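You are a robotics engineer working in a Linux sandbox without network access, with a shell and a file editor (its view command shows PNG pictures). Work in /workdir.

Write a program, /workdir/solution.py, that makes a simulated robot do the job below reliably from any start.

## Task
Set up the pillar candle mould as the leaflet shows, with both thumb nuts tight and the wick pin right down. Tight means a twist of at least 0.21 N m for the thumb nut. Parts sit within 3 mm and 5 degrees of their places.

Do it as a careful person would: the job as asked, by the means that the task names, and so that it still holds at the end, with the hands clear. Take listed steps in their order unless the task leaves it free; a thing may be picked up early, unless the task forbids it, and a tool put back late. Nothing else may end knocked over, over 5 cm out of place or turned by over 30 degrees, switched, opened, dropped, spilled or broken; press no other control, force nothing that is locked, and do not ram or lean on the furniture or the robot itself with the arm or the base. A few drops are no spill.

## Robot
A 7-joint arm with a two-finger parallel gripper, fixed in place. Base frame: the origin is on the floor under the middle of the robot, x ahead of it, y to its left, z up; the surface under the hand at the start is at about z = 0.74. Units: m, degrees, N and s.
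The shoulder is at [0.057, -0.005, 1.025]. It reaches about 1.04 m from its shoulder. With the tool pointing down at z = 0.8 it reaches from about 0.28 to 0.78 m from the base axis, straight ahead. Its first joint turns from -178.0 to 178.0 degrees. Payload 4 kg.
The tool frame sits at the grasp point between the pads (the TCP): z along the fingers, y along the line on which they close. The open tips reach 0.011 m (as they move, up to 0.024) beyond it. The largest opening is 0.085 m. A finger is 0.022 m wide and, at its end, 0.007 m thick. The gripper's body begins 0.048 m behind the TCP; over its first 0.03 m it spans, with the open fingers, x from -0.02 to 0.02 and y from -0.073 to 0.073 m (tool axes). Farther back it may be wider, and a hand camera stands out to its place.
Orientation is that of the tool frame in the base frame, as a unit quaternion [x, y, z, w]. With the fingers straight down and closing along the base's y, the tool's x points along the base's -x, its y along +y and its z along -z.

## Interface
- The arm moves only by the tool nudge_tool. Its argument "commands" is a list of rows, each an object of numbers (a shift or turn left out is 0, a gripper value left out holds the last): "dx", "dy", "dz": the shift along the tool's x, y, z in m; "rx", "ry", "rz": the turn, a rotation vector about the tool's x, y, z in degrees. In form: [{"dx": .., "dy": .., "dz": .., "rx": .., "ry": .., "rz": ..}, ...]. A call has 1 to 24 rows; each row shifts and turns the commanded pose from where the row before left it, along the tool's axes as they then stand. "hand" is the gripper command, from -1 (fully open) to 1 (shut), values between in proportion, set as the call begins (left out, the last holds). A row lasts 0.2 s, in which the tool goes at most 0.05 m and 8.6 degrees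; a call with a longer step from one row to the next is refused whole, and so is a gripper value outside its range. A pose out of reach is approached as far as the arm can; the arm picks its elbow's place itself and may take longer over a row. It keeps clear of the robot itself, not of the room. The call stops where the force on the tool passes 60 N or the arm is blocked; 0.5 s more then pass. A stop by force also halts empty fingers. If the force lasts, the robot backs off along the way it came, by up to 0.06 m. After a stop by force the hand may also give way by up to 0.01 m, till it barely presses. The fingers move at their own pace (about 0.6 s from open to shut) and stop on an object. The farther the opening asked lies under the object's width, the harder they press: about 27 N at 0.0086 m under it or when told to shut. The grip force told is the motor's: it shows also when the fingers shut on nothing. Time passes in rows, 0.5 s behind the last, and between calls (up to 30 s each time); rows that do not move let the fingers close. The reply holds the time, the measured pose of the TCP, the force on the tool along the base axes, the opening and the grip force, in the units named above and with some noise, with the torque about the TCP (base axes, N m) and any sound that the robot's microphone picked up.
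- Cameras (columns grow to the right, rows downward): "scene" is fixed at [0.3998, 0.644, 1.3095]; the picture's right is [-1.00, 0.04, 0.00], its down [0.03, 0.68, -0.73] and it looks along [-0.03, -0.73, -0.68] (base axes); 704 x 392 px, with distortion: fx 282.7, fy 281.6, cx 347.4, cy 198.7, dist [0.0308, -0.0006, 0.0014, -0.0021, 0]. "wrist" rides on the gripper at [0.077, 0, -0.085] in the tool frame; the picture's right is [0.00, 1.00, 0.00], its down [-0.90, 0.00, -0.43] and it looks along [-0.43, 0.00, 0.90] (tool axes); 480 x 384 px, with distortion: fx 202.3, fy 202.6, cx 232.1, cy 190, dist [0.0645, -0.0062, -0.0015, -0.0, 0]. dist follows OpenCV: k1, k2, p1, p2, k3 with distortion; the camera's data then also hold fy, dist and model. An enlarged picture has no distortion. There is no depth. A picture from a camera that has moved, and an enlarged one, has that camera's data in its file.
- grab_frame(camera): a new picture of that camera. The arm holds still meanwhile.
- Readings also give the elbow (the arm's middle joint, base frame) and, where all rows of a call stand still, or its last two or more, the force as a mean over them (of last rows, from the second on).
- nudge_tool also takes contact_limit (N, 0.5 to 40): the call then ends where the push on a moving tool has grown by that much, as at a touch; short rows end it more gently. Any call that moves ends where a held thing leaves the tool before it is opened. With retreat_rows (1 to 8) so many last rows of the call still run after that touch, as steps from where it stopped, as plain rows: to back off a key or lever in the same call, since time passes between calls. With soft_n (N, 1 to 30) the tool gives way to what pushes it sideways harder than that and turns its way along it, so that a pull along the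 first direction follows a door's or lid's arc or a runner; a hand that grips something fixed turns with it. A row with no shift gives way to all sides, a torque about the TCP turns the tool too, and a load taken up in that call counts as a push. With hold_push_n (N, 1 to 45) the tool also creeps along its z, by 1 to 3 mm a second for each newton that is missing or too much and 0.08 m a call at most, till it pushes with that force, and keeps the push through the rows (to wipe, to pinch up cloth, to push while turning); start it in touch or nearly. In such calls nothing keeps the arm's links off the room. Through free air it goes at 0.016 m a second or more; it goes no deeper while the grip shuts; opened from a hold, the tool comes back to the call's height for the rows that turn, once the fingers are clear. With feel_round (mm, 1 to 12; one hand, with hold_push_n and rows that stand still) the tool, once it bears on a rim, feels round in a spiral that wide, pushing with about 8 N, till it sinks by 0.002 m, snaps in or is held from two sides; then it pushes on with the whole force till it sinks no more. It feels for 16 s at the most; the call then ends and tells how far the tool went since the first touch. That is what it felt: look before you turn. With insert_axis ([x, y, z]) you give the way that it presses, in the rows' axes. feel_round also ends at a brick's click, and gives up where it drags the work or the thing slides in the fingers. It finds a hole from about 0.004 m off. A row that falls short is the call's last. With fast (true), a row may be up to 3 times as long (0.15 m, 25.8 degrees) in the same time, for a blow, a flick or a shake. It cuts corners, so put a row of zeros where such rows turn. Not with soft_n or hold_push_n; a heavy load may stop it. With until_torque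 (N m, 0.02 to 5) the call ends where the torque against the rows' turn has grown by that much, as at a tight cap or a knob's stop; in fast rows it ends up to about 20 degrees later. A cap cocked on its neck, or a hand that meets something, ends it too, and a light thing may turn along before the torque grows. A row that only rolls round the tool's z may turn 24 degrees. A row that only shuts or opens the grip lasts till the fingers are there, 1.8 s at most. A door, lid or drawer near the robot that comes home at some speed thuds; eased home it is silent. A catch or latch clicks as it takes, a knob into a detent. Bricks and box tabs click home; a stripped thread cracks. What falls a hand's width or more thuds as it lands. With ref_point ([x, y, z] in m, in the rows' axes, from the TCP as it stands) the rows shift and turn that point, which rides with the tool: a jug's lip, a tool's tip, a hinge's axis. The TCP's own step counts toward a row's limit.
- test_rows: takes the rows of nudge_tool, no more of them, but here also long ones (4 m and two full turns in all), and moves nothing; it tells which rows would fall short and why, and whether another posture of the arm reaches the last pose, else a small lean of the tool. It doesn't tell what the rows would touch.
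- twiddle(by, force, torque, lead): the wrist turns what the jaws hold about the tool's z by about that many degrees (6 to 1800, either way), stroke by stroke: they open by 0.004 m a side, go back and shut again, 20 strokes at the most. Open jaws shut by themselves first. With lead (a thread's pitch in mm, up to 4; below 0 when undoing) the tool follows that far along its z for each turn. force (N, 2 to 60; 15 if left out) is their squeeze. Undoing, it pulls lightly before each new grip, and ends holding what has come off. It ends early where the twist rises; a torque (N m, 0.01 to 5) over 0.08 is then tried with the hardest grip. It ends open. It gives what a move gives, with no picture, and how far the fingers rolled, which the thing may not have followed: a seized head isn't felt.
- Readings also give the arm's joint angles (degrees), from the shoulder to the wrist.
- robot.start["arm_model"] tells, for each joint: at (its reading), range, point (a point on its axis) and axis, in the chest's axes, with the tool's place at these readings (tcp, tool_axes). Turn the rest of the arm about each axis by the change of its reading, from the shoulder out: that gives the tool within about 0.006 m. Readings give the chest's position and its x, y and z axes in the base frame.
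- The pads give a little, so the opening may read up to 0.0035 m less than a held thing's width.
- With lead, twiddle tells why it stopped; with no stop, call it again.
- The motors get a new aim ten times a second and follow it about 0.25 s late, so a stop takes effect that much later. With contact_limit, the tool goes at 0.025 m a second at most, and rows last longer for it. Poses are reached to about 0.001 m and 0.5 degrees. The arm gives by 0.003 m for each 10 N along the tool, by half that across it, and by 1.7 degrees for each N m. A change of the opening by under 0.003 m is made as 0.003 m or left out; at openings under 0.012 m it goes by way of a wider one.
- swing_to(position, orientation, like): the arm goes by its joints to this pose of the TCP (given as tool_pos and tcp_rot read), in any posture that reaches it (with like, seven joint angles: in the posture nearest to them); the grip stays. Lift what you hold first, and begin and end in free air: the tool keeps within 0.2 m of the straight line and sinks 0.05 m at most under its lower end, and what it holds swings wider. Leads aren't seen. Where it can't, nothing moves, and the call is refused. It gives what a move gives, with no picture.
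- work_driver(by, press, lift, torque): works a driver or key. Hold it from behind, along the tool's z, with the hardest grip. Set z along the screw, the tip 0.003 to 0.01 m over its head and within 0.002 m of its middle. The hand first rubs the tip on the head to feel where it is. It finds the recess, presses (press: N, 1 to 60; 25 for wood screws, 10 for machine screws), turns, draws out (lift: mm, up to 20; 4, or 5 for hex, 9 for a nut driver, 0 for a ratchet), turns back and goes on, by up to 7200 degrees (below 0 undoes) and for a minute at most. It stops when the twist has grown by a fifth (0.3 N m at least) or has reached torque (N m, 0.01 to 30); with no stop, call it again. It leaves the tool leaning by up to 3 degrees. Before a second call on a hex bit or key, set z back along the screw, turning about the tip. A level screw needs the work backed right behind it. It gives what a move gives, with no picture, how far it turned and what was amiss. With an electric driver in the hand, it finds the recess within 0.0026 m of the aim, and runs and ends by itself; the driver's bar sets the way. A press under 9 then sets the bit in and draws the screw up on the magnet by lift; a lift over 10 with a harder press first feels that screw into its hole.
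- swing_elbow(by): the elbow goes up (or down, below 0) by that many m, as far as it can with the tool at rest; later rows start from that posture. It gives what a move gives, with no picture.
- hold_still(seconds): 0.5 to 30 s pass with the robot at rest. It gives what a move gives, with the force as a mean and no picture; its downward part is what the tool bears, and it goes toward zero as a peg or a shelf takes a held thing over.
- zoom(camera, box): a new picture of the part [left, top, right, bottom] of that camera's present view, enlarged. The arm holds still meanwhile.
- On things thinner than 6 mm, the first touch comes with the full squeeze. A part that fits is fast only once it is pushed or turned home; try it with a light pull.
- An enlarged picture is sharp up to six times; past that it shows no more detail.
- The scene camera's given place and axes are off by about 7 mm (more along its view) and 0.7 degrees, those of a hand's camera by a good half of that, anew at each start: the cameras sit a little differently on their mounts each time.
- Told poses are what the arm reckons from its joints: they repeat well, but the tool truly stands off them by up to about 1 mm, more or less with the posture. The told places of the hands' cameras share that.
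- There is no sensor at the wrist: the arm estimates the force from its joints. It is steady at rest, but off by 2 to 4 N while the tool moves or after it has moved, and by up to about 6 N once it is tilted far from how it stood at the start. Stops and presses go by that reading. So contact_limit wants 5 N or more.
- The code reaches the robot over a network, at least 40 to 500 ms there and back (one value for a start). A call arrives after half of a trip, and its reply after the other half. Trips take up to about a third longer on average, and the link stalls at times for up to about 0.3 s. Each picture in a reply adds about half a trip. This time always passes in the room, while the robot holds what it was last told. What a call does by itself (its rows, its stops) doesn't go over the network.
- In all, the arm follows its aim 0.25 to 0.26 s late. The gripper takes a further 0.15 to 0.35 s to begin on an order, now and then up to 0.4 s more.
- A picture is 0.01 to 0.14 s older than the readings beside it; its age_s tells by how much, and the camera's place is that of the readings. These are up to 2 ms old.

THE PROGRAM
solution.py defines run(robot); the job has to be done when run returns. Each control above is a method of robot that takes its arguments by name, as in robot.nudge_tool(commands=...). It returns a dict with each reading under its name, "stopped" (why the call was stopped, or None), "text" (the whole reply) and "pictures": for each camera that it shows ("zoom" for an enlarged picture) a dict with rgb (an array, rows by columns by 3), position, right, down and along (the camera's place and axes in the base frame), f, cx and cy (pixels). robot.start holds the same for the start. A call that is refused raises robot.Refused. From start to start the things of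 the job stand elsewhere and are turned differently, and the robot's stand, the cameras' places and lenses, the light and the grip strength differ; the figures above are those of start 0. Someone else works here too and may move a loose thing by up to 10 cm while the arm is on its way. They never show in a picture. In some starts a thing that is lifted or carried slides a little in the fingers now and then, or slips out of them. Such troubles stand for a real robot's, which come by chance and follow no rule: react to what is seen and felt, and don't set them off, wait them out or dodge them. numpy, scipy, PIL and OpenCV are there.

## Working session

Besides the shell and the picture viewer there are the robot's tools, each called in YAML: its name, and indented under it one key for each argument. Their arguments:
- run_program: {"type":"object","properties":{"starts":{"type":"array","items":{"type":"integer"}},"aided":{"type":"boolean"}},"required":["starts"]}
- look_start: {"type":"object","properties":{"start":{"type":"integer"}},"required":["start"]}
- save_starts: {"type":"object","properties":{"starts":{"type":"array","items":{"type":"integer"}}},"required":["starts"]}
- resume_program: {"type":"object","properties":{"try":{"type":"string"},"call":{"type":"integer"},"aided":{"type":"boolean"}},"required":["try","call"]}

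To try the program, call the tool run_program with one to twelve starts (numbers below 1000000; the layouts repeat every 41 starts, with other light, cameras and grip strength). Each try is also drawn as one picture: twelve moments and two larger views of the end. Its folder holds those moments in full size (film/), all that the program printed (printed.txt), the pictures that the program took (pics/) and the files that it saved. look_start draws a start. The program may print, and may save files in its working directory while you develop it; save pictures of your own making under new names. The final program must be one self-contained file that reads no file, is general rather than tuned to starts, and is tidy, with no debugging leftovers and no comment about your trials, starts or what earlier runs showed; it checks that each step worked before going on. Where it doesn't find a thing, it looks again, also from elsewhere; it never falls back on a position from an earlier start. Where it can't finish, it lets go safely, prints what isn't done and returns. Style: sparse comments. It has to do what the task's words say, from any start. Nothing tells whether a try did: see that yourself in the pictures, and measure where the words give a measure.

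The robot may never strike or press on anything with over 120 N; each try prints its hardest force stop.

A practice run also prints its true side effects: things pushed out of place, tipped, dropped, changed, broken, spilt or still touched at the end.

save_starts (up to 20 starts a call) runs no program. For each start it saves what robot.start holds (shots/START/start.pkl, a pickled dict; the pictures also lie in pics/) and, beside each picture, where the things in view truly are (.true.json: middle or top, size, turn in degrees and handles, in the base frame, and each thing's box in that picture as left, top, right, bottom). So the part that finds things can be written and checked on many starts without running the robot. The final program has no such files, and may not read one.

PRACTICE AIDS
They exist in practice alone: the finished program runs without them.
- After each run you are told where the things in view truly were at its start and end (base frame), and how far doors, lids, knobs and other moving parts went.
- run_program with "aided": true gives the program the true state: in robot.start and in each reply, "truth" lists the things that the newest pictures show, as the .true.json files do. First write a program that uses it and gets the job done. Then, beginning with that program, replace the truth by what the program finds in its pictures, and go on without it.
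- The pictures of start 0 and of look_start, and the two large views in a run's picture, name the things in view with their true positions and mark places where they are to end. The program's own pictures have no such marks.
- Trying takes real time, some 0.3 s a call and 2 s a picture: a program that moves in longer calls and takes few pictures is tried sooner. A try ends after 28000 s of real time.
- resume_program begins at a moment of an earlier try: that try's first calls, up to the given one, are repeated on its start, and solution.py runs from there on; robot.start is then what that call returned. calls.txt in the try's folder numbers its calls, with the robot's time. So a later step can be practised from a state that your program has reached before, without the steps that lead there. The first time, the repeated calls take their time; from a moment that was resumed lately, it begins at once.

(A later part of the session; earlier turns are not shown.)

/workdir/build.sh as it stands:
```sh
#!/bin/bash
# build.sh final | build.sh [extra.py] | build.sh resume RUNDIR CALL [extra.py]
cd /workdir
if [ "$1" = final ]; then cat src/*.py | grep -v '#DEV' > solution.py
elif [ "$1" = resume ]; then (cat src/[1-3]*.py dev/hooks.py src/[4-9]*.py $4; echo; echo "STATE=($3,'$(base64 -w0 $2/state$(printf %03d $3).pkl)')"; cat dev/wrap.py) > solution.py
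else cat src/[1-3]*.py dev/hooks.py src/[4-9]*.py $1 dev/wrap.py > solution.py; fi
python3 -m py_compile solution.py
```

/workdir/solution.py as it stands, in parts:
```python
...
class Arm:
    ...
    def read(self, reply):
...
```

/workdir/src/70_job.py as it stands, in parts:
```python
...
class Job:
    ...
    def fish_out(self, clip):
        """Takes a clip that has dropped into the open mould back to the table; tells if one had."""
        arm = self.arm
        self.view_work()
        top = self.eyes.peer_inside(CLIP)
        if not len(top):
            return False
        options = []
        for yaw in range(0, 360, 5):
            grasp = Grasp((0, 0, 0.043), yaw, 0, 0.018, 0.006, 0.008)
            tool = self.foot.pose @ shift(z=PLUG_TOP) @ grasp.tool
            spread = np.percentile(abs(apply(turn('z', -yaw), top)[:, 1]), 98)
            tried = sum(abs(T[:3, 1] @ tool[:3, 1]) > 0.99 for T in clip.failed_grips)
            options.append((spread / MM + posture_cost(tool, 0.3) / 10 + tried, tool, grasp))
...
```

```bash
cd /workdir; python3 - <<'E'
import cv2,glob,numpy as np
fs=sorted(glob.glob('runs/049_start96/in*.png'))
ims=[cv2.resize(cv2.imread(f),(360,288)) for f in fs]
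for im,f in zip(ims,fs): cv2.putText(im,f[-9:],(5,20),0,0.6,(255,0,0),2)
while len(ims)%4: ims.append(ims[0]*0)
cv2.imwrite('dev/v.png',np.vstack([np.hstack(ims[i:i+4]) for i in range(0,len(ims),4)]))
E
grep -nE "INJ|inside|fish|SETBACK|set down" runs/049_start96/notes.txt
```

```text
13:#125 INJECTED [4.3 4.3] 0.429
16:#128 inside 209 124
17:#128 fish 8.87
18:#132 fished [-0.2 0.2 -0.3]mm 0.0184
21:#137 set down <-0.2 -0.5 -0.1|0.0 0.1 0.1> [-0.1 0.9 -0.2]
24:#143 inside 0 0
59:#184 INJECTED [-6.4 -6.3] 14
62:#187 inside 288 69
63:#187 fish 5.81
64:#191 fished [0.1 0.7 0.2]mm 0.0132
67:#196 set down <-0.3 -0.4 1.5|-0.1 0.3 -0.1> [0.2 -1.1 0.3]
70:#202 inside 0 0
118:#237 set down <-0.1 0.7 1.0|-0.0 0.0 -0.2> [0.4 2.3 -0.9]
131:#262 INJECTED [5.6 4.8] -3.01
134:#265 inside 307 103
135:#265 fish 9.48
136:#269 fished [0.0 0.3 -0.0]mm 0.02
139:#274 set down <0.5 -0.8 0.9|-0.1 -0.3 -0.1> [-0.7 -0.1 -1.0]
142:#280 inside 0 0
190:#315 set down <0.4 0.6 -0.1|0.2 -0.0 -0.1> [-0.4 1.6 -1.3]
201:#340 INJECTED [-3.2 5.3] -12.2
204:#343 inside 306 128
205:#343 fish 8.97
206:#347 fished [-0.2 0.3 -0.0]mm 0.0184
209:#352 set down <-0.2 -0.2 -0.1|-0.1 0.0 0.3> [0.0 -1.0 -1.3]
212:#358 inside 0 0
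259:#393 set down <0.1 -0.5 -0.5|-0.1 0.2 -0.2> [1.9 0.3 -0.5]
271:#413 set down <0.6 -0.1 -0.0|0.1 0.0 0.1> [-1.0 1.3 -0.7]
282:#438 INJECTED [5.2 -6.7] 5.81
285:#441 inside 474 66
286:#441 fish 8.49
288:#444 fished [0.6 0.4 11.7]mm 0.024
289:#446 SETBACK the fingers missed the clip in the mould
292:#449 inside 509 57
293:#449 fish 9.51
294:#453 fished [-0.3 -0.0 -0.1]mm 0.018
297:#458 set down <-0.1 -0.5 -0.2|-0.2 0.1 -0.2> [1.5 -1.3 1.6]
300:#464 inside 0 0
348:#499 set down <-0.0 -0.4 -0.1|-0.1 -0.2 -0.2> [-0.9 0.0 -1.4]
365:#526 set down <0.1 0.1 -0.3|0.2 0.1 0.2> [0.5 0.2 -0.1]
```

View /workdir/dev/v.png

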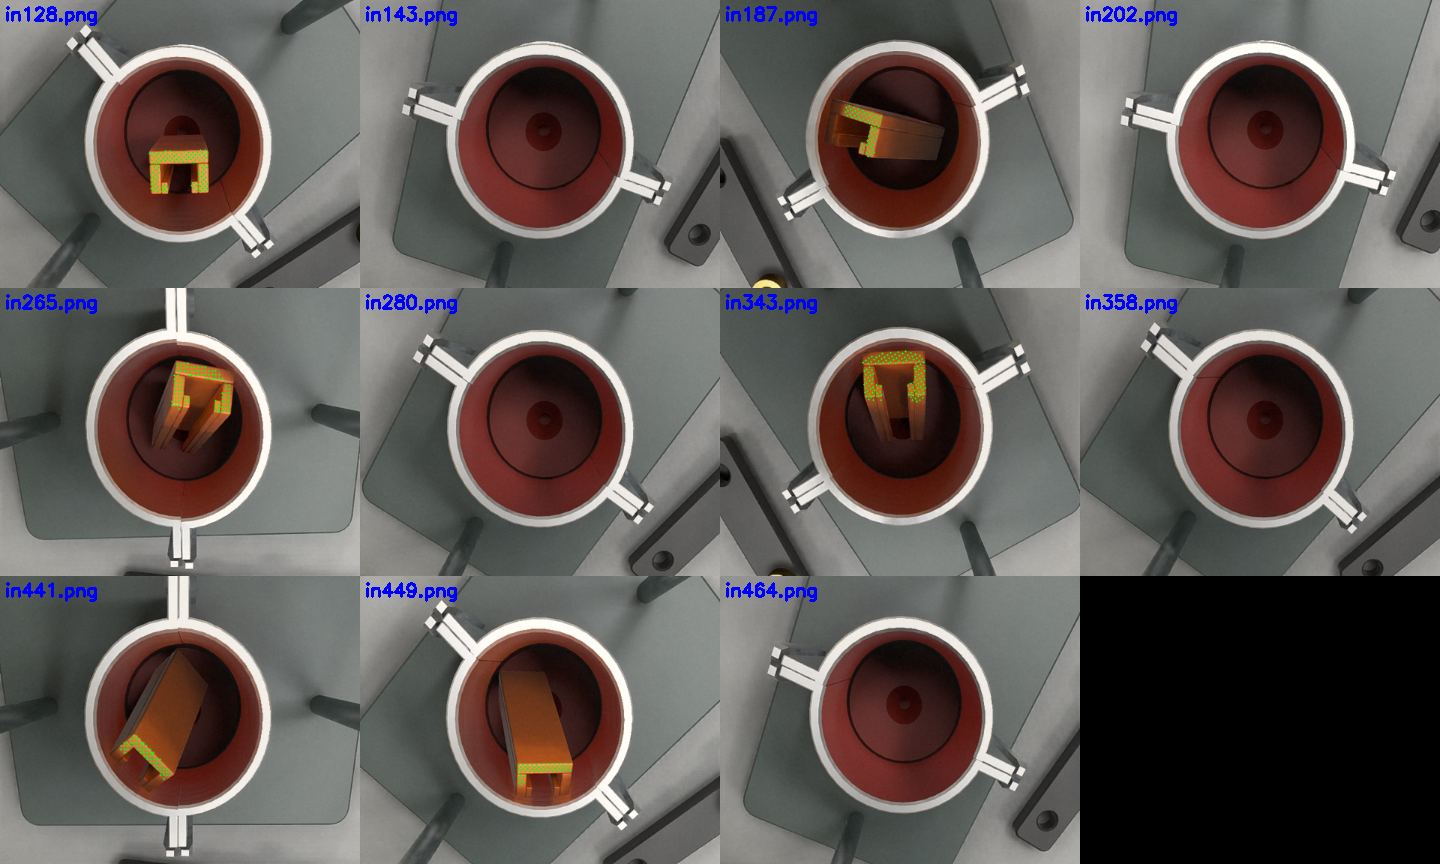

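```bash
cd /workdir; sed -i 's/        if not len(top):/        if not len(top) or len(clip.failed_grips) > 3:/' src/70_job.py; grep -n "len(top)" src/70_job.py; cp -r src bak/src_n; ./build.sh final; wc -l solution.py; grep -n "#" solution.py; grep -nE "note\(|show\(|checkpoint|restore\(|imwrite|open\(" solution.py; python3 -m pyflakes solution.py 2>&1 | head; python3 -c "import ast;ast.parse(open('solution.py').read())"; cp solution.py bak/solution_n.py
```

```text
459:        if not len(top) or len(clip.failed_grips) > 3:
2015 solution.py
669:            # One edge of a thin flange is easily taken for the other.
1318:            # On its side a nut has few edges to show, so its colour counts too.
1353:        # Any two parallel lines look rather like the bridge.
1453:# Where each part goes, in the foot's axes (a nut: where its thread starts), in the leaflet's order.
1463:# How far over its seat a part first meets the work, and which fitted part it has to be lined up with.
1466:# Spans for a held part that has sunk or swung between the pads, and for the bridge spun on its round boss.
1474:# How far from the shoulder these seats may lie: the hand has to stand upright over them, or nearly.
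1498:    # Taking and leaving
1528:            # The wall of a half that lies flanges down is steep enough to hold only right at the flanges.
1665:    # Fitting
1801:    # Finishing a fitted part
1891:    # The whole
python3.13: No module named pyflakes
```

run_program:
  starts: [35,36,37,38,39,40]

```text
start 35: the program ran to its end; ended at 819 s after 327 calls; force stops 0; side effects: none; picture: runs/050_start35/film.png
truly, at the start (base frame, m): mould foot middle [0.559, 0.134, 0.81], turned -93.0 degrees; mould plug middle [0.401, 0.148, 0.751], turned 177.0 degrees; mould half middle [0.665, 0.366, 0.78], turned 68.0 degrees; mould clip middle [0.706, 0.056, 0.77], turned -91.0 degrees; mould half middle [0.683, 0.192, 0.78], turned -42.0 degrees; mould clip middle [0.695, -0.043, 0.77], turned -96.0 degrees; pouring collar middle [0.462, 0.293, 0.75], turned 44.0 degrees; mould bridge middle [0.46, 0.126, 0.751], turned -92.0 degrees; wick pin middle [0.588, -0.101, 0.81], turned -51.0 degrees; thumb nut middle [0.458, -0.046, 0.748], turned -92.0 degrees; thumb nut middle [0.522, -0.005, 0.748], turned 85.0 degrees
truly, at the end (base frame, m): mould foot middle [0.559, 0.134, 0.81], turned -93.0 degrees; mould plug middle [0.559, 0.135, 0.767], turned -143.0 degrees; mould half middle [0.559, 0.148, 0.8], turned 87.0 degrees; mould clip middle [0.599, 0.132, 0.786], turned -95.0 degrees; mould half middle [0.558, 0.12, 0.8], turned -93.0 degrees; mould clip middle [0.518, 0.136, 0.786], turned 87.0 degrees; pouring collar middle [0.558, 0.135, 0.843], turned 10.0 degrees; mould bridge middle [0.559, 0.134, 0.865], turned -93.0 degrees; wick pin middle [0.559, 0.134, 0.831], turned -33.0 degrees; thumb nut middle [0.562, 0.194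, 0.874], turned -42.0 degrees; thumb nut middle [0.556, 0.074, 0.875], turned 180.0 degrees; pin block middle [0.588, -0.102, 0.76], turned -51.0 degrees; leaflet middle [0.913, 0.166, 0.873], turned -97.0 degrees
The mould is set up.

start 36: the program ran to its end; ended at 924 s after 347 calls; force stops 0; side effects: none; picture: runs/050_start36/film.png
truly, at the start (base frame, m): mould foot middle [0.71, 0.12, 0.81], turned 87.0 degrees; mould plug middle [0.453, 0.227, 0.751], turned 168.0 degrees; mould half middle [0.747, -0.102, 0.78], turned -170.0 degrees; mould clip middle [0.636, -0.079, 0.77], turned -110.0 degrees; mould half middle [0.696, 0.288, 0.78], turned 131.0 degrees; mould clip middle [0.674, -0.04, 0.77], turned -98.0 degrees; pouring collar middle [0.596, 0.296, 0.75], turned 107.0 degrees; mould bridge middle [0.514, 0.108, 0.751], turned -70.0 degrees; wick pin middle [0.62, -0.148, 0.81], turned -105.0 degrees; thumb nut middle [0.556, -0.05, 0.748], turned 110.0 degrees; thumb nut middle [0.77, -0.028, 0.748], turned 87.0 degrees; pin block middle [0.62, -0.149, 0.76], turned -105.0 degrees
truly, at the end (base frame, m): mould foot middle [0.71, 0.121, 0.81], turned 87.0 degrees; mould plug middle [0.71, 0.12, 0.767], turned 122.0 degrees; mould half middle [0.709, 0.106, 0.8], turned -93.0 degrees; mould clip middle [0.67, 0.122, 0.786], turned 87.0 degrees; mould half middle [0.71, 0.134, 0.8], turned 87.0 degrees; mould clip middle [0.75, 0.118, 0.786], turned -93.0 degrees; pouring collar middle [0.71, 0.121, 0.843], turned 136.0 degrees; mould bridge middle [0.71, 0.12, 0.865], turned -93.0 degrees; wick pin middle [0.71, 0.119, 0.831], turned -167.0 degrees; thumb nut middle [0.713, 0.18, 0.874], turned 35.0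 degrees; thumb nut middle [0.707, 0.061, 0.874], turned -163.0 degrees; leaflet middle [0.973, 0.05, 0.873], turned -91.0 degrees; pin block middle [0.62, -0.149, 0.76], turned -105.0 degrees
The mould is set up.

start 37: the program ran to its end; ended at 855 s after 332 calls; force stops 0; side effects: none; picture: runs/050_start37/film.png
truly, at the start (base frame, m): mould foot middle [0.676, 0.133, 0.81], turned -11.0 degrees; mould plug middle [0.808, 0.378, 0.751], turned -164.0 degrees; mould half middle [0.703, 0.285, 0.78], turned -56.0 degrees; mould clip middle [0.649, -0.015, 0.77], turned -123.0 degrees; mould half middle [0.509, 0.356, 0.78], turned -119.0 degrees; mould clip middle [0.606, -0.085, 0.77], turned -116.0 degrees; pouring collar middle [0.466, 0.149, 0.75], turned -77.0 degrees; mould bridge middle [0.538, 0.215, 0.751], turned -96.0 degrees; wick pin middle [0.731, -0.131, 0.81], turned -66.0 degrees; thumb nut middle [0.499, 0.034, 0.748], turned -32.0 degrees; thumb nut middle [0.548, -0.037, 0.748], turned 136.0 degrees
truly, at the end (base frame, m): mould foot middle [0.676, 0.133, 0.81], turned -11.0 degrees; mould plug middle [0.676, 0.133, 0.767], turned 78.0 degrees; mould half middle [0.689, 0.13, 0.8], turned -11.0 degrees; mould clip middle [0.683, 0.172, 0.786], turned -11.0 degrees; mould half middle [0.662, 0.136, 0.8], turned 169.0 degrees; mould clip middle [0.668, 0.094, 0.786], turned 168.0 degrees; pouring collar middle [0.676, 0.133, 0.843], turned -27.0 degrees; mould bridge middle [0.676, 0.133, 0.865], turned 170.0 degrees; wick pin middle [0.675, 0.133, 0.831], turned -115.0 degrees; thumb nut middle [0.735, 0.122, 0.874], turned -121.0 degrees; thumb nut middle [0.617, 0.144, 0.875], turned 100.0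 degrees; leaflet middle [0.93, 0.116, 0.873], turned -91.0 degrees; pin block middle [0.733, -0.132, 0.76], turned -66.0 degrees
The mould is set up.

start 38: the program ran to its end; ended at 1106 s after 415 calls; force stops 0; side effects: none; picture: runs/050_start38/film.png
truly, at the start (base frame, m): mould foot middle [0.59, 0.11, 0.81], turned -81.0 degrees; mould plug middle [0.408, 0.066, 0.751], turned -166.0 degrees; mould half middle [0.73, 0.111, 0.78], turned -89.0 degrees; mould clip middle [0.696, -0.017, 0.77], turned -54.0 degrees; mould half middle [0.702, 0.255, 0.78], turned 173.0 degrees; mould clip middle [0.663, -0.082, 0.77], turned -71.0 degrees; pouring collar middle [0.514, 0.266, 0.75], turned 43.0 degrees; mould bridge middle [0.476, 0.107, 0.751], turned -95.0 degrees; wick pin middle [0.737, -0.098, 0.81], turned -106.0 degrees; thumb nut middle [0.594, -0.051, 0.748], turned 86.0 degrees; thumb nut middle [0.467, -0.065, 0.748], turned -162.0 degrees
truly, at the end (base frame, m): mould foot middle [0.59, 0.11, 0.81], turned -81.0 degrees; mould plug middle [0.591, 0.11, 0.767], turned -126.0 degrees; mould half middle [0.588, 0.124, 0.8], turned 99.0 degrees; mould clip middle [0.629, 0.116, 0.786], turned -81.0 degrees; mould half middle [0.592, 0.097, 0.8], turned -81.0 degrees; mould clip middle [0.551, 0.105, 0.786], turned 99.0 degrees; pouring collar middle [0.59, 0.111, 0.843], turned 83.0 degrees; mould bridge middle [0.59, 0.11, 0.865], turned -81.0 degrees; wick pin middle [0.59, 0.11, 0.831], turned -52.0 degrees; thumb nut middle [0.6, 0.051, 0.874], turned -165.0 degrees; thumb nut middle [0.581, 0.169, 0.874], turned -97.0 degrees; pin block middle [0.736, -0.1, 0.76], turned -106.0 degrees; leaflet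 middle [0.922, 0.123, 0.873], turned -80.0 degrees
Trying again: the clip slipped out of the fingers.
The mould is set up.

start 39: the program ran to its end; ended at 1039 s after 416 calls; force stops 0; side effects: none; picture: runs/050_start39/film.png
truly, at the start (base frame, m): mould foot middle [0.527, 0.162, 0.81], turned -88.0 degrees; mould plug middle [0.676, 0.068, 0.751], turned -88.0 degrees; mould half middle [0.628, 0.2, 0.78], turned 1.0 degrees; mould clip middle [0.613, 0.029, 0.77], turned -126.0 degrees; mould half middle [0.611, 0.351, 0.78], turned -151.0 degrees; mould clip middle [0.557, -0.072, 0.77], turned -83.0 degrees; pouring collar middle [0.388, 0.376, 0.75], turned 53.0 degrees; mould bridge middle [0.393, 0.224, 0.751], turned -66.0 degrees; wick pin middle [0.664, -0.13, 0.81], turned -125.0 degrees; thumb nut middle [0.485, -0.026, 0.748], turned -117.0 degrees; thumb nut middle [0.47, 0.03, 0.748], turned 113.0 degrees
truly, at the end (base frame, m): mould foot middle [0.527, 0.162, 0.81], turned -88.0 degrees; mould plug middle [0.528, 0.162, 0.767], turned -44.0 degrees; mould half middle [0.528, 0.148, 0.8], turned -87.0 degrees; mould clip middle [0.567, 0.163, 0.786], turned -87.0 degrees; mould half middle [0.526, 0.176, 0.8], turned 93.0 degrees; mould clip middle [0.487, 0.16, 0.786], turned 92.0 degrees; pouring collar middle [0.527, 0.162, 0.843], turned 87.0 degrees; mould bridge middle [0.527, 0.162, 0.865], turned -88.0 degrees; wick pin middle [0.528, 0.162, 0.831], turned -178.0 degrees; thumb nut middle [0.53, 0.102, 0.875], turned 98.0 degrees; thumb nut middle [0.525, 0.222, 0.874], turned 161.0 degrees; leaflet middle [0.884, 0.165, 0.873], turned -98.0 degrees; pin block middle [0.664, -0.132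, 0.76], turned -125.0 degrees
Trying again: the collar is not where it was.
Trying again: the nut slipped out of the fingers.
The mould is set up.

start 40: the program ran to its end; ended at 887 s after 380 calls; force stops 0; side effects: none; picture: runs/050_start40/film.png
truly, at the start (base frame, m): mould foot middle [0.569, 0.253, 0.81], turned -95.0 degrees; mould plug middle [0.408, 0.405, 0.751], turned 140.0 degrees; mould half middle [0.687, 0.377, 0.78], turned 170.0 degrees; mould clip middle [0.695, 0.105, 0.77], turned -127.0 degrees; mould half middle [0.716, 0.211, 0.78], turned -136.0 degrees; mould clip middle [0.653, 0.104, 0.77], turned -58.0 degrees; pouring collar middle [0.531, 0.399, 0.75], turned -101.0 degrees; mould bridge middle [0.435, 0.274, 0.751], turned -90.0 degrees; wick pin middle [0.537, -0.041, 0.81], turned -87.0 degrees; thumb nut middle [0.416, 0.06, 0.748], turned -91.0 degrees; thumb nut middle [0.591, 0.1, 0.748], turned -122.0 degrees; pin block middle [0.537, -0.042, 0.76], turned -87.0 degrees
truly, at the end (base frame, m): mould foot middle [0.569, 0.253, 0.81], turned -95.0 degrees; mould plug middle [0.569, 0.252, 0.768], turned 89.0 degrees; mould half middle [0.57, 0.267, 0.8], turned 86.0 degrees; mould clip middle [0.608, 0.249, 0.786], turned -95.0 degrees; mould half middle [0.568, 0.239, 0.8], turned -94.0 degrees; mould clip middle [0.528, 0.256, 0.786], turned 86.0 degrees; pouring collar middle [0.569, 0.253, 0.843], turned -75.0 degrees; mould bridge middle [0.569, 0.252, 0.865], turned -95.0 degrees; wick pin middle [0.569, 0.252, 0.831], turned -125.0 degrees; thumb nut middle [0.574, 0.312, 0.874], turned -74.0 degrees; thumb nut middle [0.564, 0.193, 0.875], turned -41.0 degrees; leaflet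 middle [0.906, 0.255, 0.873], turned -86.0 degrees; pin block middle [0.537, -0.042, 0.76], turned -87.0 degrees
Trying again: the clip slipped out of the fingers.
The mould is set up.
```

```bash
cd /workdir; for s in 35 36 37 38 39 40; do echo "== $s"; grep -i "twiddle" runs/050_start$s/calls.txt | grep -i torque | cut -c1-220; done; ls runs/050_start40
```

```text
== 35
== 36
== 37
== 38
== 39
== 40
calls.txt
film
film.png
pics
printed.txt
solution.py
```

View /workdir/runs/050_start40/film.png

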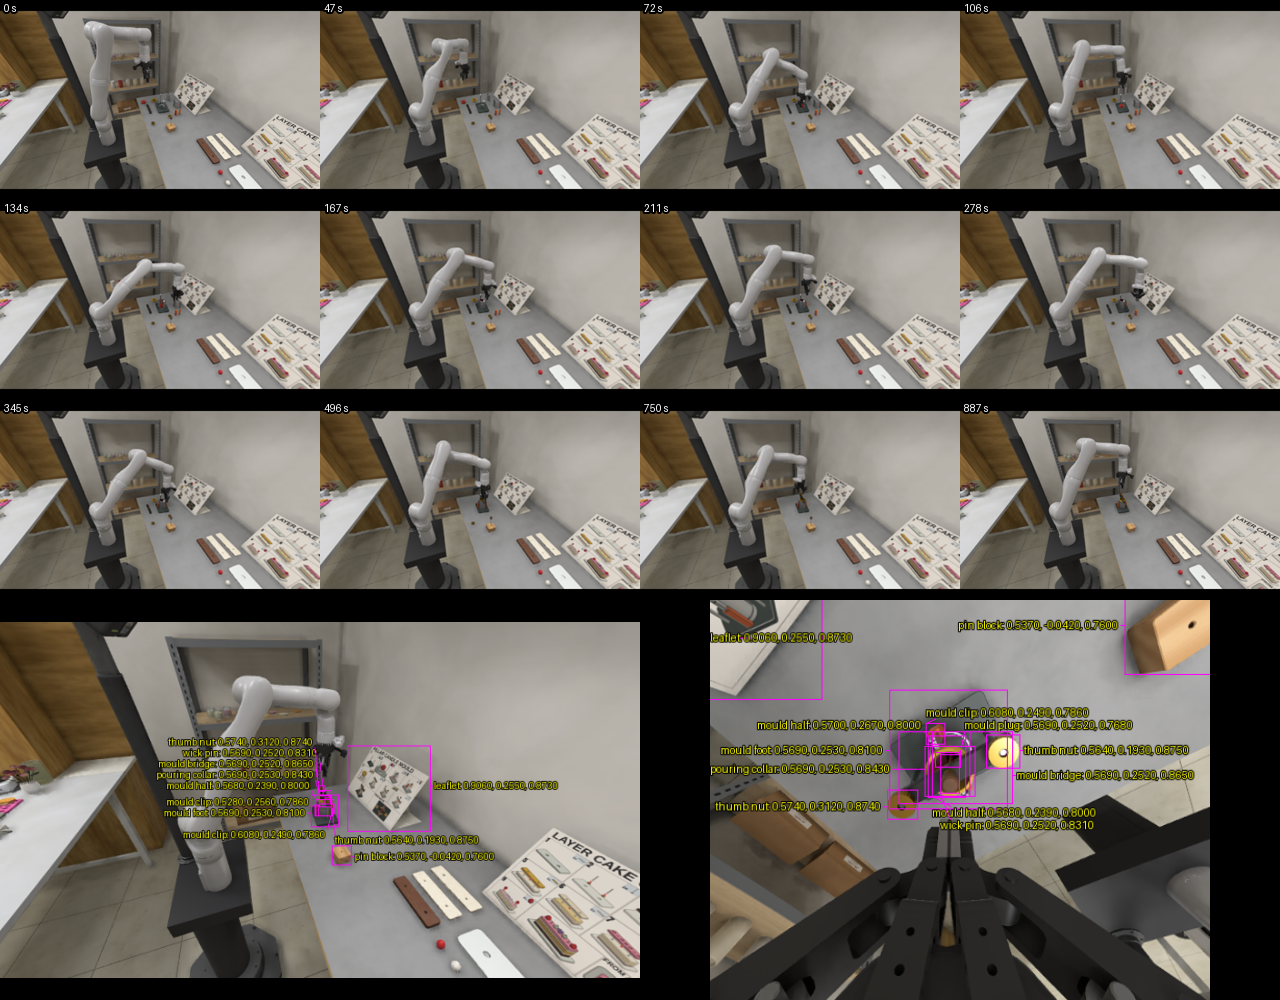

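run_program:
  starts: [69,73,82,104,126,131,137]

```text
start 69: the program ran to its end; ended at 890 s after 338 calls; force stops 0; side effects: none; picture: runs/051_start69/film.png
truly, at the start (base frame, m): mould foot middle [0.577, 0.243, 0.81], turned -81.0 degrees; mould plug middle [0.705, 0.183, 0.751], turned -82.0 degrees; mould half middle [0.488, 0.398, 0.78], turned 31.0 degrees; mould clip middle [0.641, 0.128, 0.77], turned -126.0 degrees; mould half middle [0.602, 0.461, 0.78], turned 96.0 degrees; mould clip middle [0.694, 0.087, 0.77], turned -86.0 degrees; pouring collar middle [0.72, 0.303, 0.75], turned -94.0 degrees; mould bridge middle [0.44, 0.26, 0.751], turned -110.0 degrees; wick pin middle [0.634, -0.013, 0.81], turned -77.0 degrees; thumb nut middle [0.486, 0.082, 0.748], turned 165.0 degrees; thumb nut middle [0.598, 0.098, 0.748], turned -178.0 degrees
truly, at the end (base frame, m): mould foot middle [0.577, 0.244, 0.81], turned -81.0 degrees; mould plug middle [0.577, 0.244, 0.767], turned -105.0 degrees; mould half middle [0.579, 0.23, 0.8], turned -81.0 degrees; mould clip middle [0.537, 0.237, 0.786], turned 99.0 degrees; mould half middle [0.575, 0.258, 0.8], turned 99.0 degrees; mould clip middle [0.617, 0.25, 0.786], turned -81.0 degrees; pouring collar middle [0.577, 0.244, 0.843], turned -175.0 degrees; mould bridge middle [0.577, 0.244, 0.865], turned -81.0 degrees; wick pin middle [0.578, 0.243, 0.831], turned -96.0 degrees; thumb nut middle [0.567, 0.303, 0.874], turned -165.0 degrees; thumb nut middle [0.586, 0.184, 0.875], turned -86.0 degrees; pin block middle [0.636, -0.014, 0.76], turned -77.0 degrees; leaflet middle [0.903, 0.189, 0.873], turned -90.0 degrees
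Trying again: the collar is not where it was.
The mould is set up.

start 73: the program ran to its end; ended at 908 s after 334 calls; force stops 0; side effects: none; picture: runs/051_start73/film.png
truly, at the start (base frame, m): mould foot middle [0.534, 0.067, 0.81], turned -5.0 degrees; mould plug middle [0.416, -0.133, 0.751], turned 67.0 degrees; mould half middle [0.563, 0.192, 0.78], turned -85.0 degrees; mould clip middle [0.56, -0.076, 0.77], turned -101.0 degrees; mould half middle [0.619, 0.262, 0.78], turned 127.0 degrees; mould clip middle [0.541, -0.169, 0.77], turned -84.0 degrees; pouring collar middle [0.429, 0.235, 0.75], turned 171.0 degrees; mould bridge middle [0.393, 0.111, 0.751], turned -92.0 degrees; wick pin middle [0.601, -0.232, 0.81], turned -109.0 degrees; thumb nut middle [0.423, -0.053, 0.748], turned 127.0 degrees; thumb nut middle [0.476, -0.051, 0.748], turned 74.0 degrees
truly, at the end (base frame, m): mould foot middle [0.534, 0.067, 0.81], turned -5.0 degrees; mould plug middle [0.535, 0.068, 0.767], turned 20.0 degrees; mould half middle [0.548, 0.066, 0.8], turned -5.0 degrees; mould clip middle [0.538, 0.108, 0.786], turned -5.0 degrees; mould half middle [0.521, 0.069, 0.8], turned 175.0 degrees; mould clip middle [0.531, 0.028, 0.786], turned 175.0 degrees; pouring collar middle [0.535, 0.068, 0.843], turned 107.0 degrees; mould bridge middle [0.534, 0.067, 0.865], turned 175.0 degrees; wick pin middle [0.535, 0.067, 0.831], turned 115.0 degrees; thumb nut middle [0.474, 0.073, 0.874], turned 11.0 degrees; thumb nut middle [0.594, 0.062, 0.875], turned 18.0 degrees; leaflet middle [0.832, 0.019, 0.873], turned -101.0 degrees; pin block middle [0.601, -0.233, 0.76], turned -109.0 degrees
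The mould is set up.

start 82: the program ran to its end; ended at 893 s after 306 calls; force stops 0; side effects: none; picture: runs/051_start82/film.png
truly, at the start (base frame, m): mould foot middle [0.597, 0.196, 0.81], turned -130.0 degrees; mould plug middle [0.354, 0.349, 0.751], turned -43.0 degrees; mould half middle [0.659, 0.393, 0.78], turned 132.0 degrees; mould clip middle [0.622, 0.051, 0.77], turned -87.0 degrees; mould half middle [0.462, 0.35, 0.78], turned 52.0 degrees; mould clip middle [0.551, 0.027, 0.77], turned -93.0 degrees; pouring collar middle [0.415, 0.443, 0.75], turned -93.0 degrees; mould bridge middle [0.42, 0.166, 0.751], turned -93.0 degrees; wick pin middle [0.559, -0.088, 0.81], turned -90.0 degrees; thumb nut middle [0.472, 0.138, 0.748], turned 96.0 degrees; thumb nut middle [0.472, -0.048, 0.748], turned -117.0 degrees; pin block middle [0.56, -0.089, 0.76], turned -90.0 degrees
truly, at the end (base frame, m): mould foot middle [0.597, 0.196, 0.81], turned -130.0 degrees; mould plug middle [0.598, 0.196, 0.767], turned -24.0 degrees; mould half middle [0.607, 0.206, 0.8], turned 50.0 degrees; mould clip middle [0.628, 0.169, 0.786], turned -130.0 degrees; mould half middle [0.589, 0.185, 0.8], turned -131.0 degrees; mould clip middle [0.568, 0.222, 0.786], turned 50.0 degrees; pouring collar middle [0.598, 0.196, 0.843], turned 17.0 degrees; mould bridge middle [0.598, 0.196, 0.865], turned -130.0 degrees; wick pin middle [0.598, 0.196, 0.831], turned -99.0 degrees; thumb nut middle [0.559, 0.15, 0.874], turned 105.0 degrees; thumb nut middle [0.636, 0.242, 0.874], turned -96.0 degrees; leaflet middle [0.881, 0.148, 0.873], turned -101.0 degrees; pin block middle [0.56, -0.089, 0.76], turned -90.0 degrees
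The mould is set up.

start 104: the program ran to its end; ended at 829 s after 326 calls; force stops 0; side effects: none; picture: runs/051_start104/film.png
truly, at the start (base frame, m): mould foot middle [0.595, 0.165, 0.81], turned -83.0 degrees; mould plug middle [0.734, 0.263, 0.751], turned 26.0 degrees; mould half middle [0.493, 0.29, 0.78], turned 82.0 degrees; mould clip middle [0.621, 0.001, 0.77], turned -109.0 degrees; mould half middle [0.725, 0.14, 0.78], turned 126.0 degrees; mould clip middle [0.536, -0.013, 0.77], turned -85.0 degrees; pouring collar middle [0.697, 0.38, 0.75], turned -24.0 degrees; mould bridge middle [0.428, 0.175, 0.751], turned -84.0 degrees; wick pin middle [0.733, -0.092, 0.81], turned -120.0 degrees; thumb nut middle [0.465, 0.036, 0.748], turned 134.0 degrees; thumb nut middle [0.728, 0.055, 0.748], turned 28.0 degrees
truly, at the end (base frame, m): mould foot middle [0.595, 0.165, 0.81], turned -83.0 degrees; mould plug middle [0.596, 0.165, 0.767], turned 78.0 degrees; mould half middle [0.597, 0.151, 0.8], turned -82.0 degrees; mould clip middle [0.635, 0.17, 0.786], turned -83.0 degrees; mould half middle [0.593, 0.18, 0.8], turned 97.0 degrees; mould clip middle [0.555, 0.16, 0.786], turned 98.0 degrees; pouring collar middle [0.594, 0.166, 0.843], turned -106.0 degrees; mould bridge middle [0.596, 0.165, 0.865], turned -82.0 degrees; wick pin middle [0.596, 0.164, 0.831], turned 38.0 degrees; thumb nut middle [0.587, 0.224, 0.874], turned 158.0 degrees; thumb nut middle [0.603, 0.105, 0.875], turned 180.0 degrees; leaflet middle [0.909, 0.049, 0.873], turned -87.0 degrees; pin block middle [0.733, -0.093, 0.76], turned -120.0 degrees
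The mould is set up.

start 126: the program ran to its end; ended at 914 s after 336 calls; force stops 0; side effects: none; picture: runs/051_start126/film.png
truly, at the start (base frame, m): mould foot middle [0.508, 0.269, 0.81], turned -88.0 degrees; mould plug middle [0.637, 0.364, 0.751], turned 158.0 degrees; mould half middle [0.653, 0.101, 0.78], turned -75.0 degrees; mould clip middle [0.694, 0.237, 0.77], turned -66.0 degrees; mould half middle [0.342, 0.326, 0.78], turned 84.0 degrees; mould clip middle [0.563, 0.094, 0.77], turned -113.0 degrees; pouring collar middle [0.493, 0.432, 0.75], turned 26.0 degrees; mould bridge middle [0.42, 0.25, 0.751], turned -90.0 degrees; wick pin middle [0.524, 0.006, 0.81], turned -92.0 degrees; thumb nut middle [0.389, 0.108, 0.748], turned 34.0 degrees; thumb nut middle [0.446, 0.051, 0.748], turned 30.0 degrees; pin block middle [0.525, 0.004, 0.76], turned -92.0 degrees
truly, at the end (base frame, m): mould foot middle [0.509, 0.269, 0.81], turned -88.0 degrees; mould plug middle [0.509, 0.269, 0.767], turned 162.0 degrees; mould half middle [0.509, 0.254, 0.8], turned -87.0 degrees; mould clip middle [0.548, 0.271, 0.786], turned -87.0 degrees; mould half middle [0.508, 0.283, 0.8], turned 93.0 degrees; mould clip middle [0.468, 0.267, 0.786], turned 93.0 degrees; pouring collar middle [0.509, 0.268, 0.843], turned 61.0 degrees; mould bridge middle [0.509, 0.269, 0.865], turned -88.0 degrees; wick pin middle [0.509, 0.269, 0.831], turned 137.0 degrees; thumb nut middle [0.506, 0.328, 0.874], turned 91.0 degrees; thumb nut middle [0.511, 0.209, 0.874], turned 147.0 degrees; pin block middle [0.524, 0.004, 0.76], turned -92.0 degrees; leaflet middle [0.886, 0.229, 0.873], turned -99.0 degrees
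Trying again: the nut slipped out of the fingers.
The mould is set up.

start 131: the program ran to its end; ended at 903 s after 384 calls; force stops 0; side effects: none; picture: runs/051_start131/film.png
truly, at the start (base frame, m): mould foot middle [0.731, 0.217, 0.81], turned -91.0 degrees; mould plug middle [0.542, -0.1, 0.751], turned -19.0 degrees; mould half middle [0.611, 0.276, 0.78], turned -105.0 degrees; mould clip middle [0.597, 0.027, 0.77], turned -121.0 degrees; mould half middle [0.711, 0.369, 0.78], turned -47.0 degrees; mould clip middle [0.574, -0.012, 0.77], turned -101.0 degrees; pouring collar middle [0.486, 0.304, 0.75], turned -143.0 degrees; mould bridge middle [0.557, 0.152, 0.751], turned -65.0 degrees; wick pin middle [0.68, -0.152, 0.81], turned -57.0 degrees; thumb nut middle [0.535, 0.035, 0.748], turned 53.0 degrees; thumb nut middle [0.739, 0.026, 0.748], turned -118.0 degrees
truly, at the end (base frame, m): mould foot middle [0.698, 0.206, 0.81], turned -97.0 degrees; mould plug middle [0.698, 0.205, 0.767], turned 21.0 degrees; mould half middle [0.7, 0.22, 0.8], turned 83.0 degrees; mould clip middle [0.658, 0.21, 0.786], turned 83.0 degrees; mould half middle [0.697, 0.192, 0.8], turned -97.0 degrees; mould clip middle [0.739, 0.201, 0.786], turned -96.0 degrees; pouring collar middle [0.698, 0.206, 0.843], turned -101.0 degrees; mould bridge middle [0.698, 0.205, 0.865], turned 83.0 degrees; wick pin middle [0.698, 0.205, 0.831], turned -54.0 degrees; thumb nut middle [0.705, 0.265, 0.874], turned -28.0 degrees; thumb nut middle [0.691, 0.146, 0.875], turned 13.0 degrees; leaflet middle [0.936, 0.088, 0.873], turned -96.0 degrees; pin block middle [0.681, -0.153, 0.76], turned -57.0 degrees
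Trying again: the plug slipped out of the fingers.
The mould is set up.

start 137: the program ran to its end; ended at 983 s after 352 calls; force stops 0; side effects: none; picture: runs/051_start137/film.png
truly, at the start (base frame, m): mould foot middle [0.47, 0.188, 0.81], turned -88.0 degrees; mould plug middle [0.347, 0.328, 0.751], turned 0.0 degrees; mould half middle [0.613, 0.096, 0.78], turned 18.0 degrees; mould clip middle [0.546, 0.009, 0.77], turned -100.0 degrees; mould half middle [0.618, 0.201, 0.78], turned -117.0 degrees; mould clip middle [0.486, 0.016, 0.77], turned -69.0 degrees; pouring collar middle [0.53, 0.343, 0.75], turned 86.0 degrees; mould bridge middle [0.374, 0.148, 0.751], turned -95.0 degrees; wick pin middle [0.5, -0.11, 0.81], turned -122.0 degrees; thumb nut middle [0.314, 0.137, 0.748], turned -39.0 degrees; thumb nut middle [0.439, 0.047, 0.748], turned 63.0 degrees; pin block middle [0.5, -0.112, 0.76], turned -122.0 degrees
truly, at the end (base frame, m): mould foot middle [0.47, 0.188, 0.81], turned -88.0 degrees; mould plug middle [0.469, 0.188, 0.767], turned -29.0 degrees; mould half middle [0.47, 0.174, 0.8], turned -88.0 degrees; mould clip middle [0.509, 0.189, 0.786], turned -88.0 degrees; mould half middle [0.469, 0.202, 0.8], turned 92.0 degrees; mould clip middle [0.429, 0.186, 0.786], turned 93.0 degrees; pouring collar middle [0.469, 0.187, 0.843], turned 56.0 degrees; mould bridge middle [0.469, 0.188, 0.865], turned -88.0 degrees; wick pin middle [0.47, 0.188, 0.831], turned 168.0 degrees; thumb nut middle [0.468, 0.248, 0.874], turned -35.0 degrees; thumb nut middle [0.472, 0.128, 0.875], turned 145.0 degrees; leaflet middle [0.803, 0.091, 0.873], turned -97.0 degrees; pin block middle [0.499, -0.112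, 0.76], turned -122.0 degrees
Trying again: the nut slipped out of the fingers.
The mould is set up.
```

```bash
cd /workdir; grep -i "twiddle" runs/050_start40/calls.txt | tail -4; cmp solution.py bak/solution_n.py
```

```text
324 749.9 s twiddle
335 797.4 s twiddle
337 814.3 s twiddle
347 836.9 s twiddle
```

```bash
cd /workdir; cmp solution.py runs/051_start137/solution.py && cmp solution.py runs/050_start35/solution.py && echo same; grep -nE "#DEV|note\(|show\(|checkpoint|imwrite|pickle|open\(" solution.py; grep -nE "^(import|from) " solution.py; grep -h "Trying" runs/05[01]_start*/printed.txt | sort | uniq -c
```

```text
same
6:import copy
7:import functools
8:import itertools
10:import cv2
11:import numpy as np
12:from scipy.ndimage import gaussian_filter1d
13:from scipy.spatial import ConvexHull, cKDTree
14:from scipy.spatial.transform import Rotation
      2 Trying again: the clip slipped out of the fingers.
      2 Trying again: the collar is not where it was.
      3 Trying again: the nut slipped out of the fingers.
      1 Trying again: the plug slipped out of the fingers.
```

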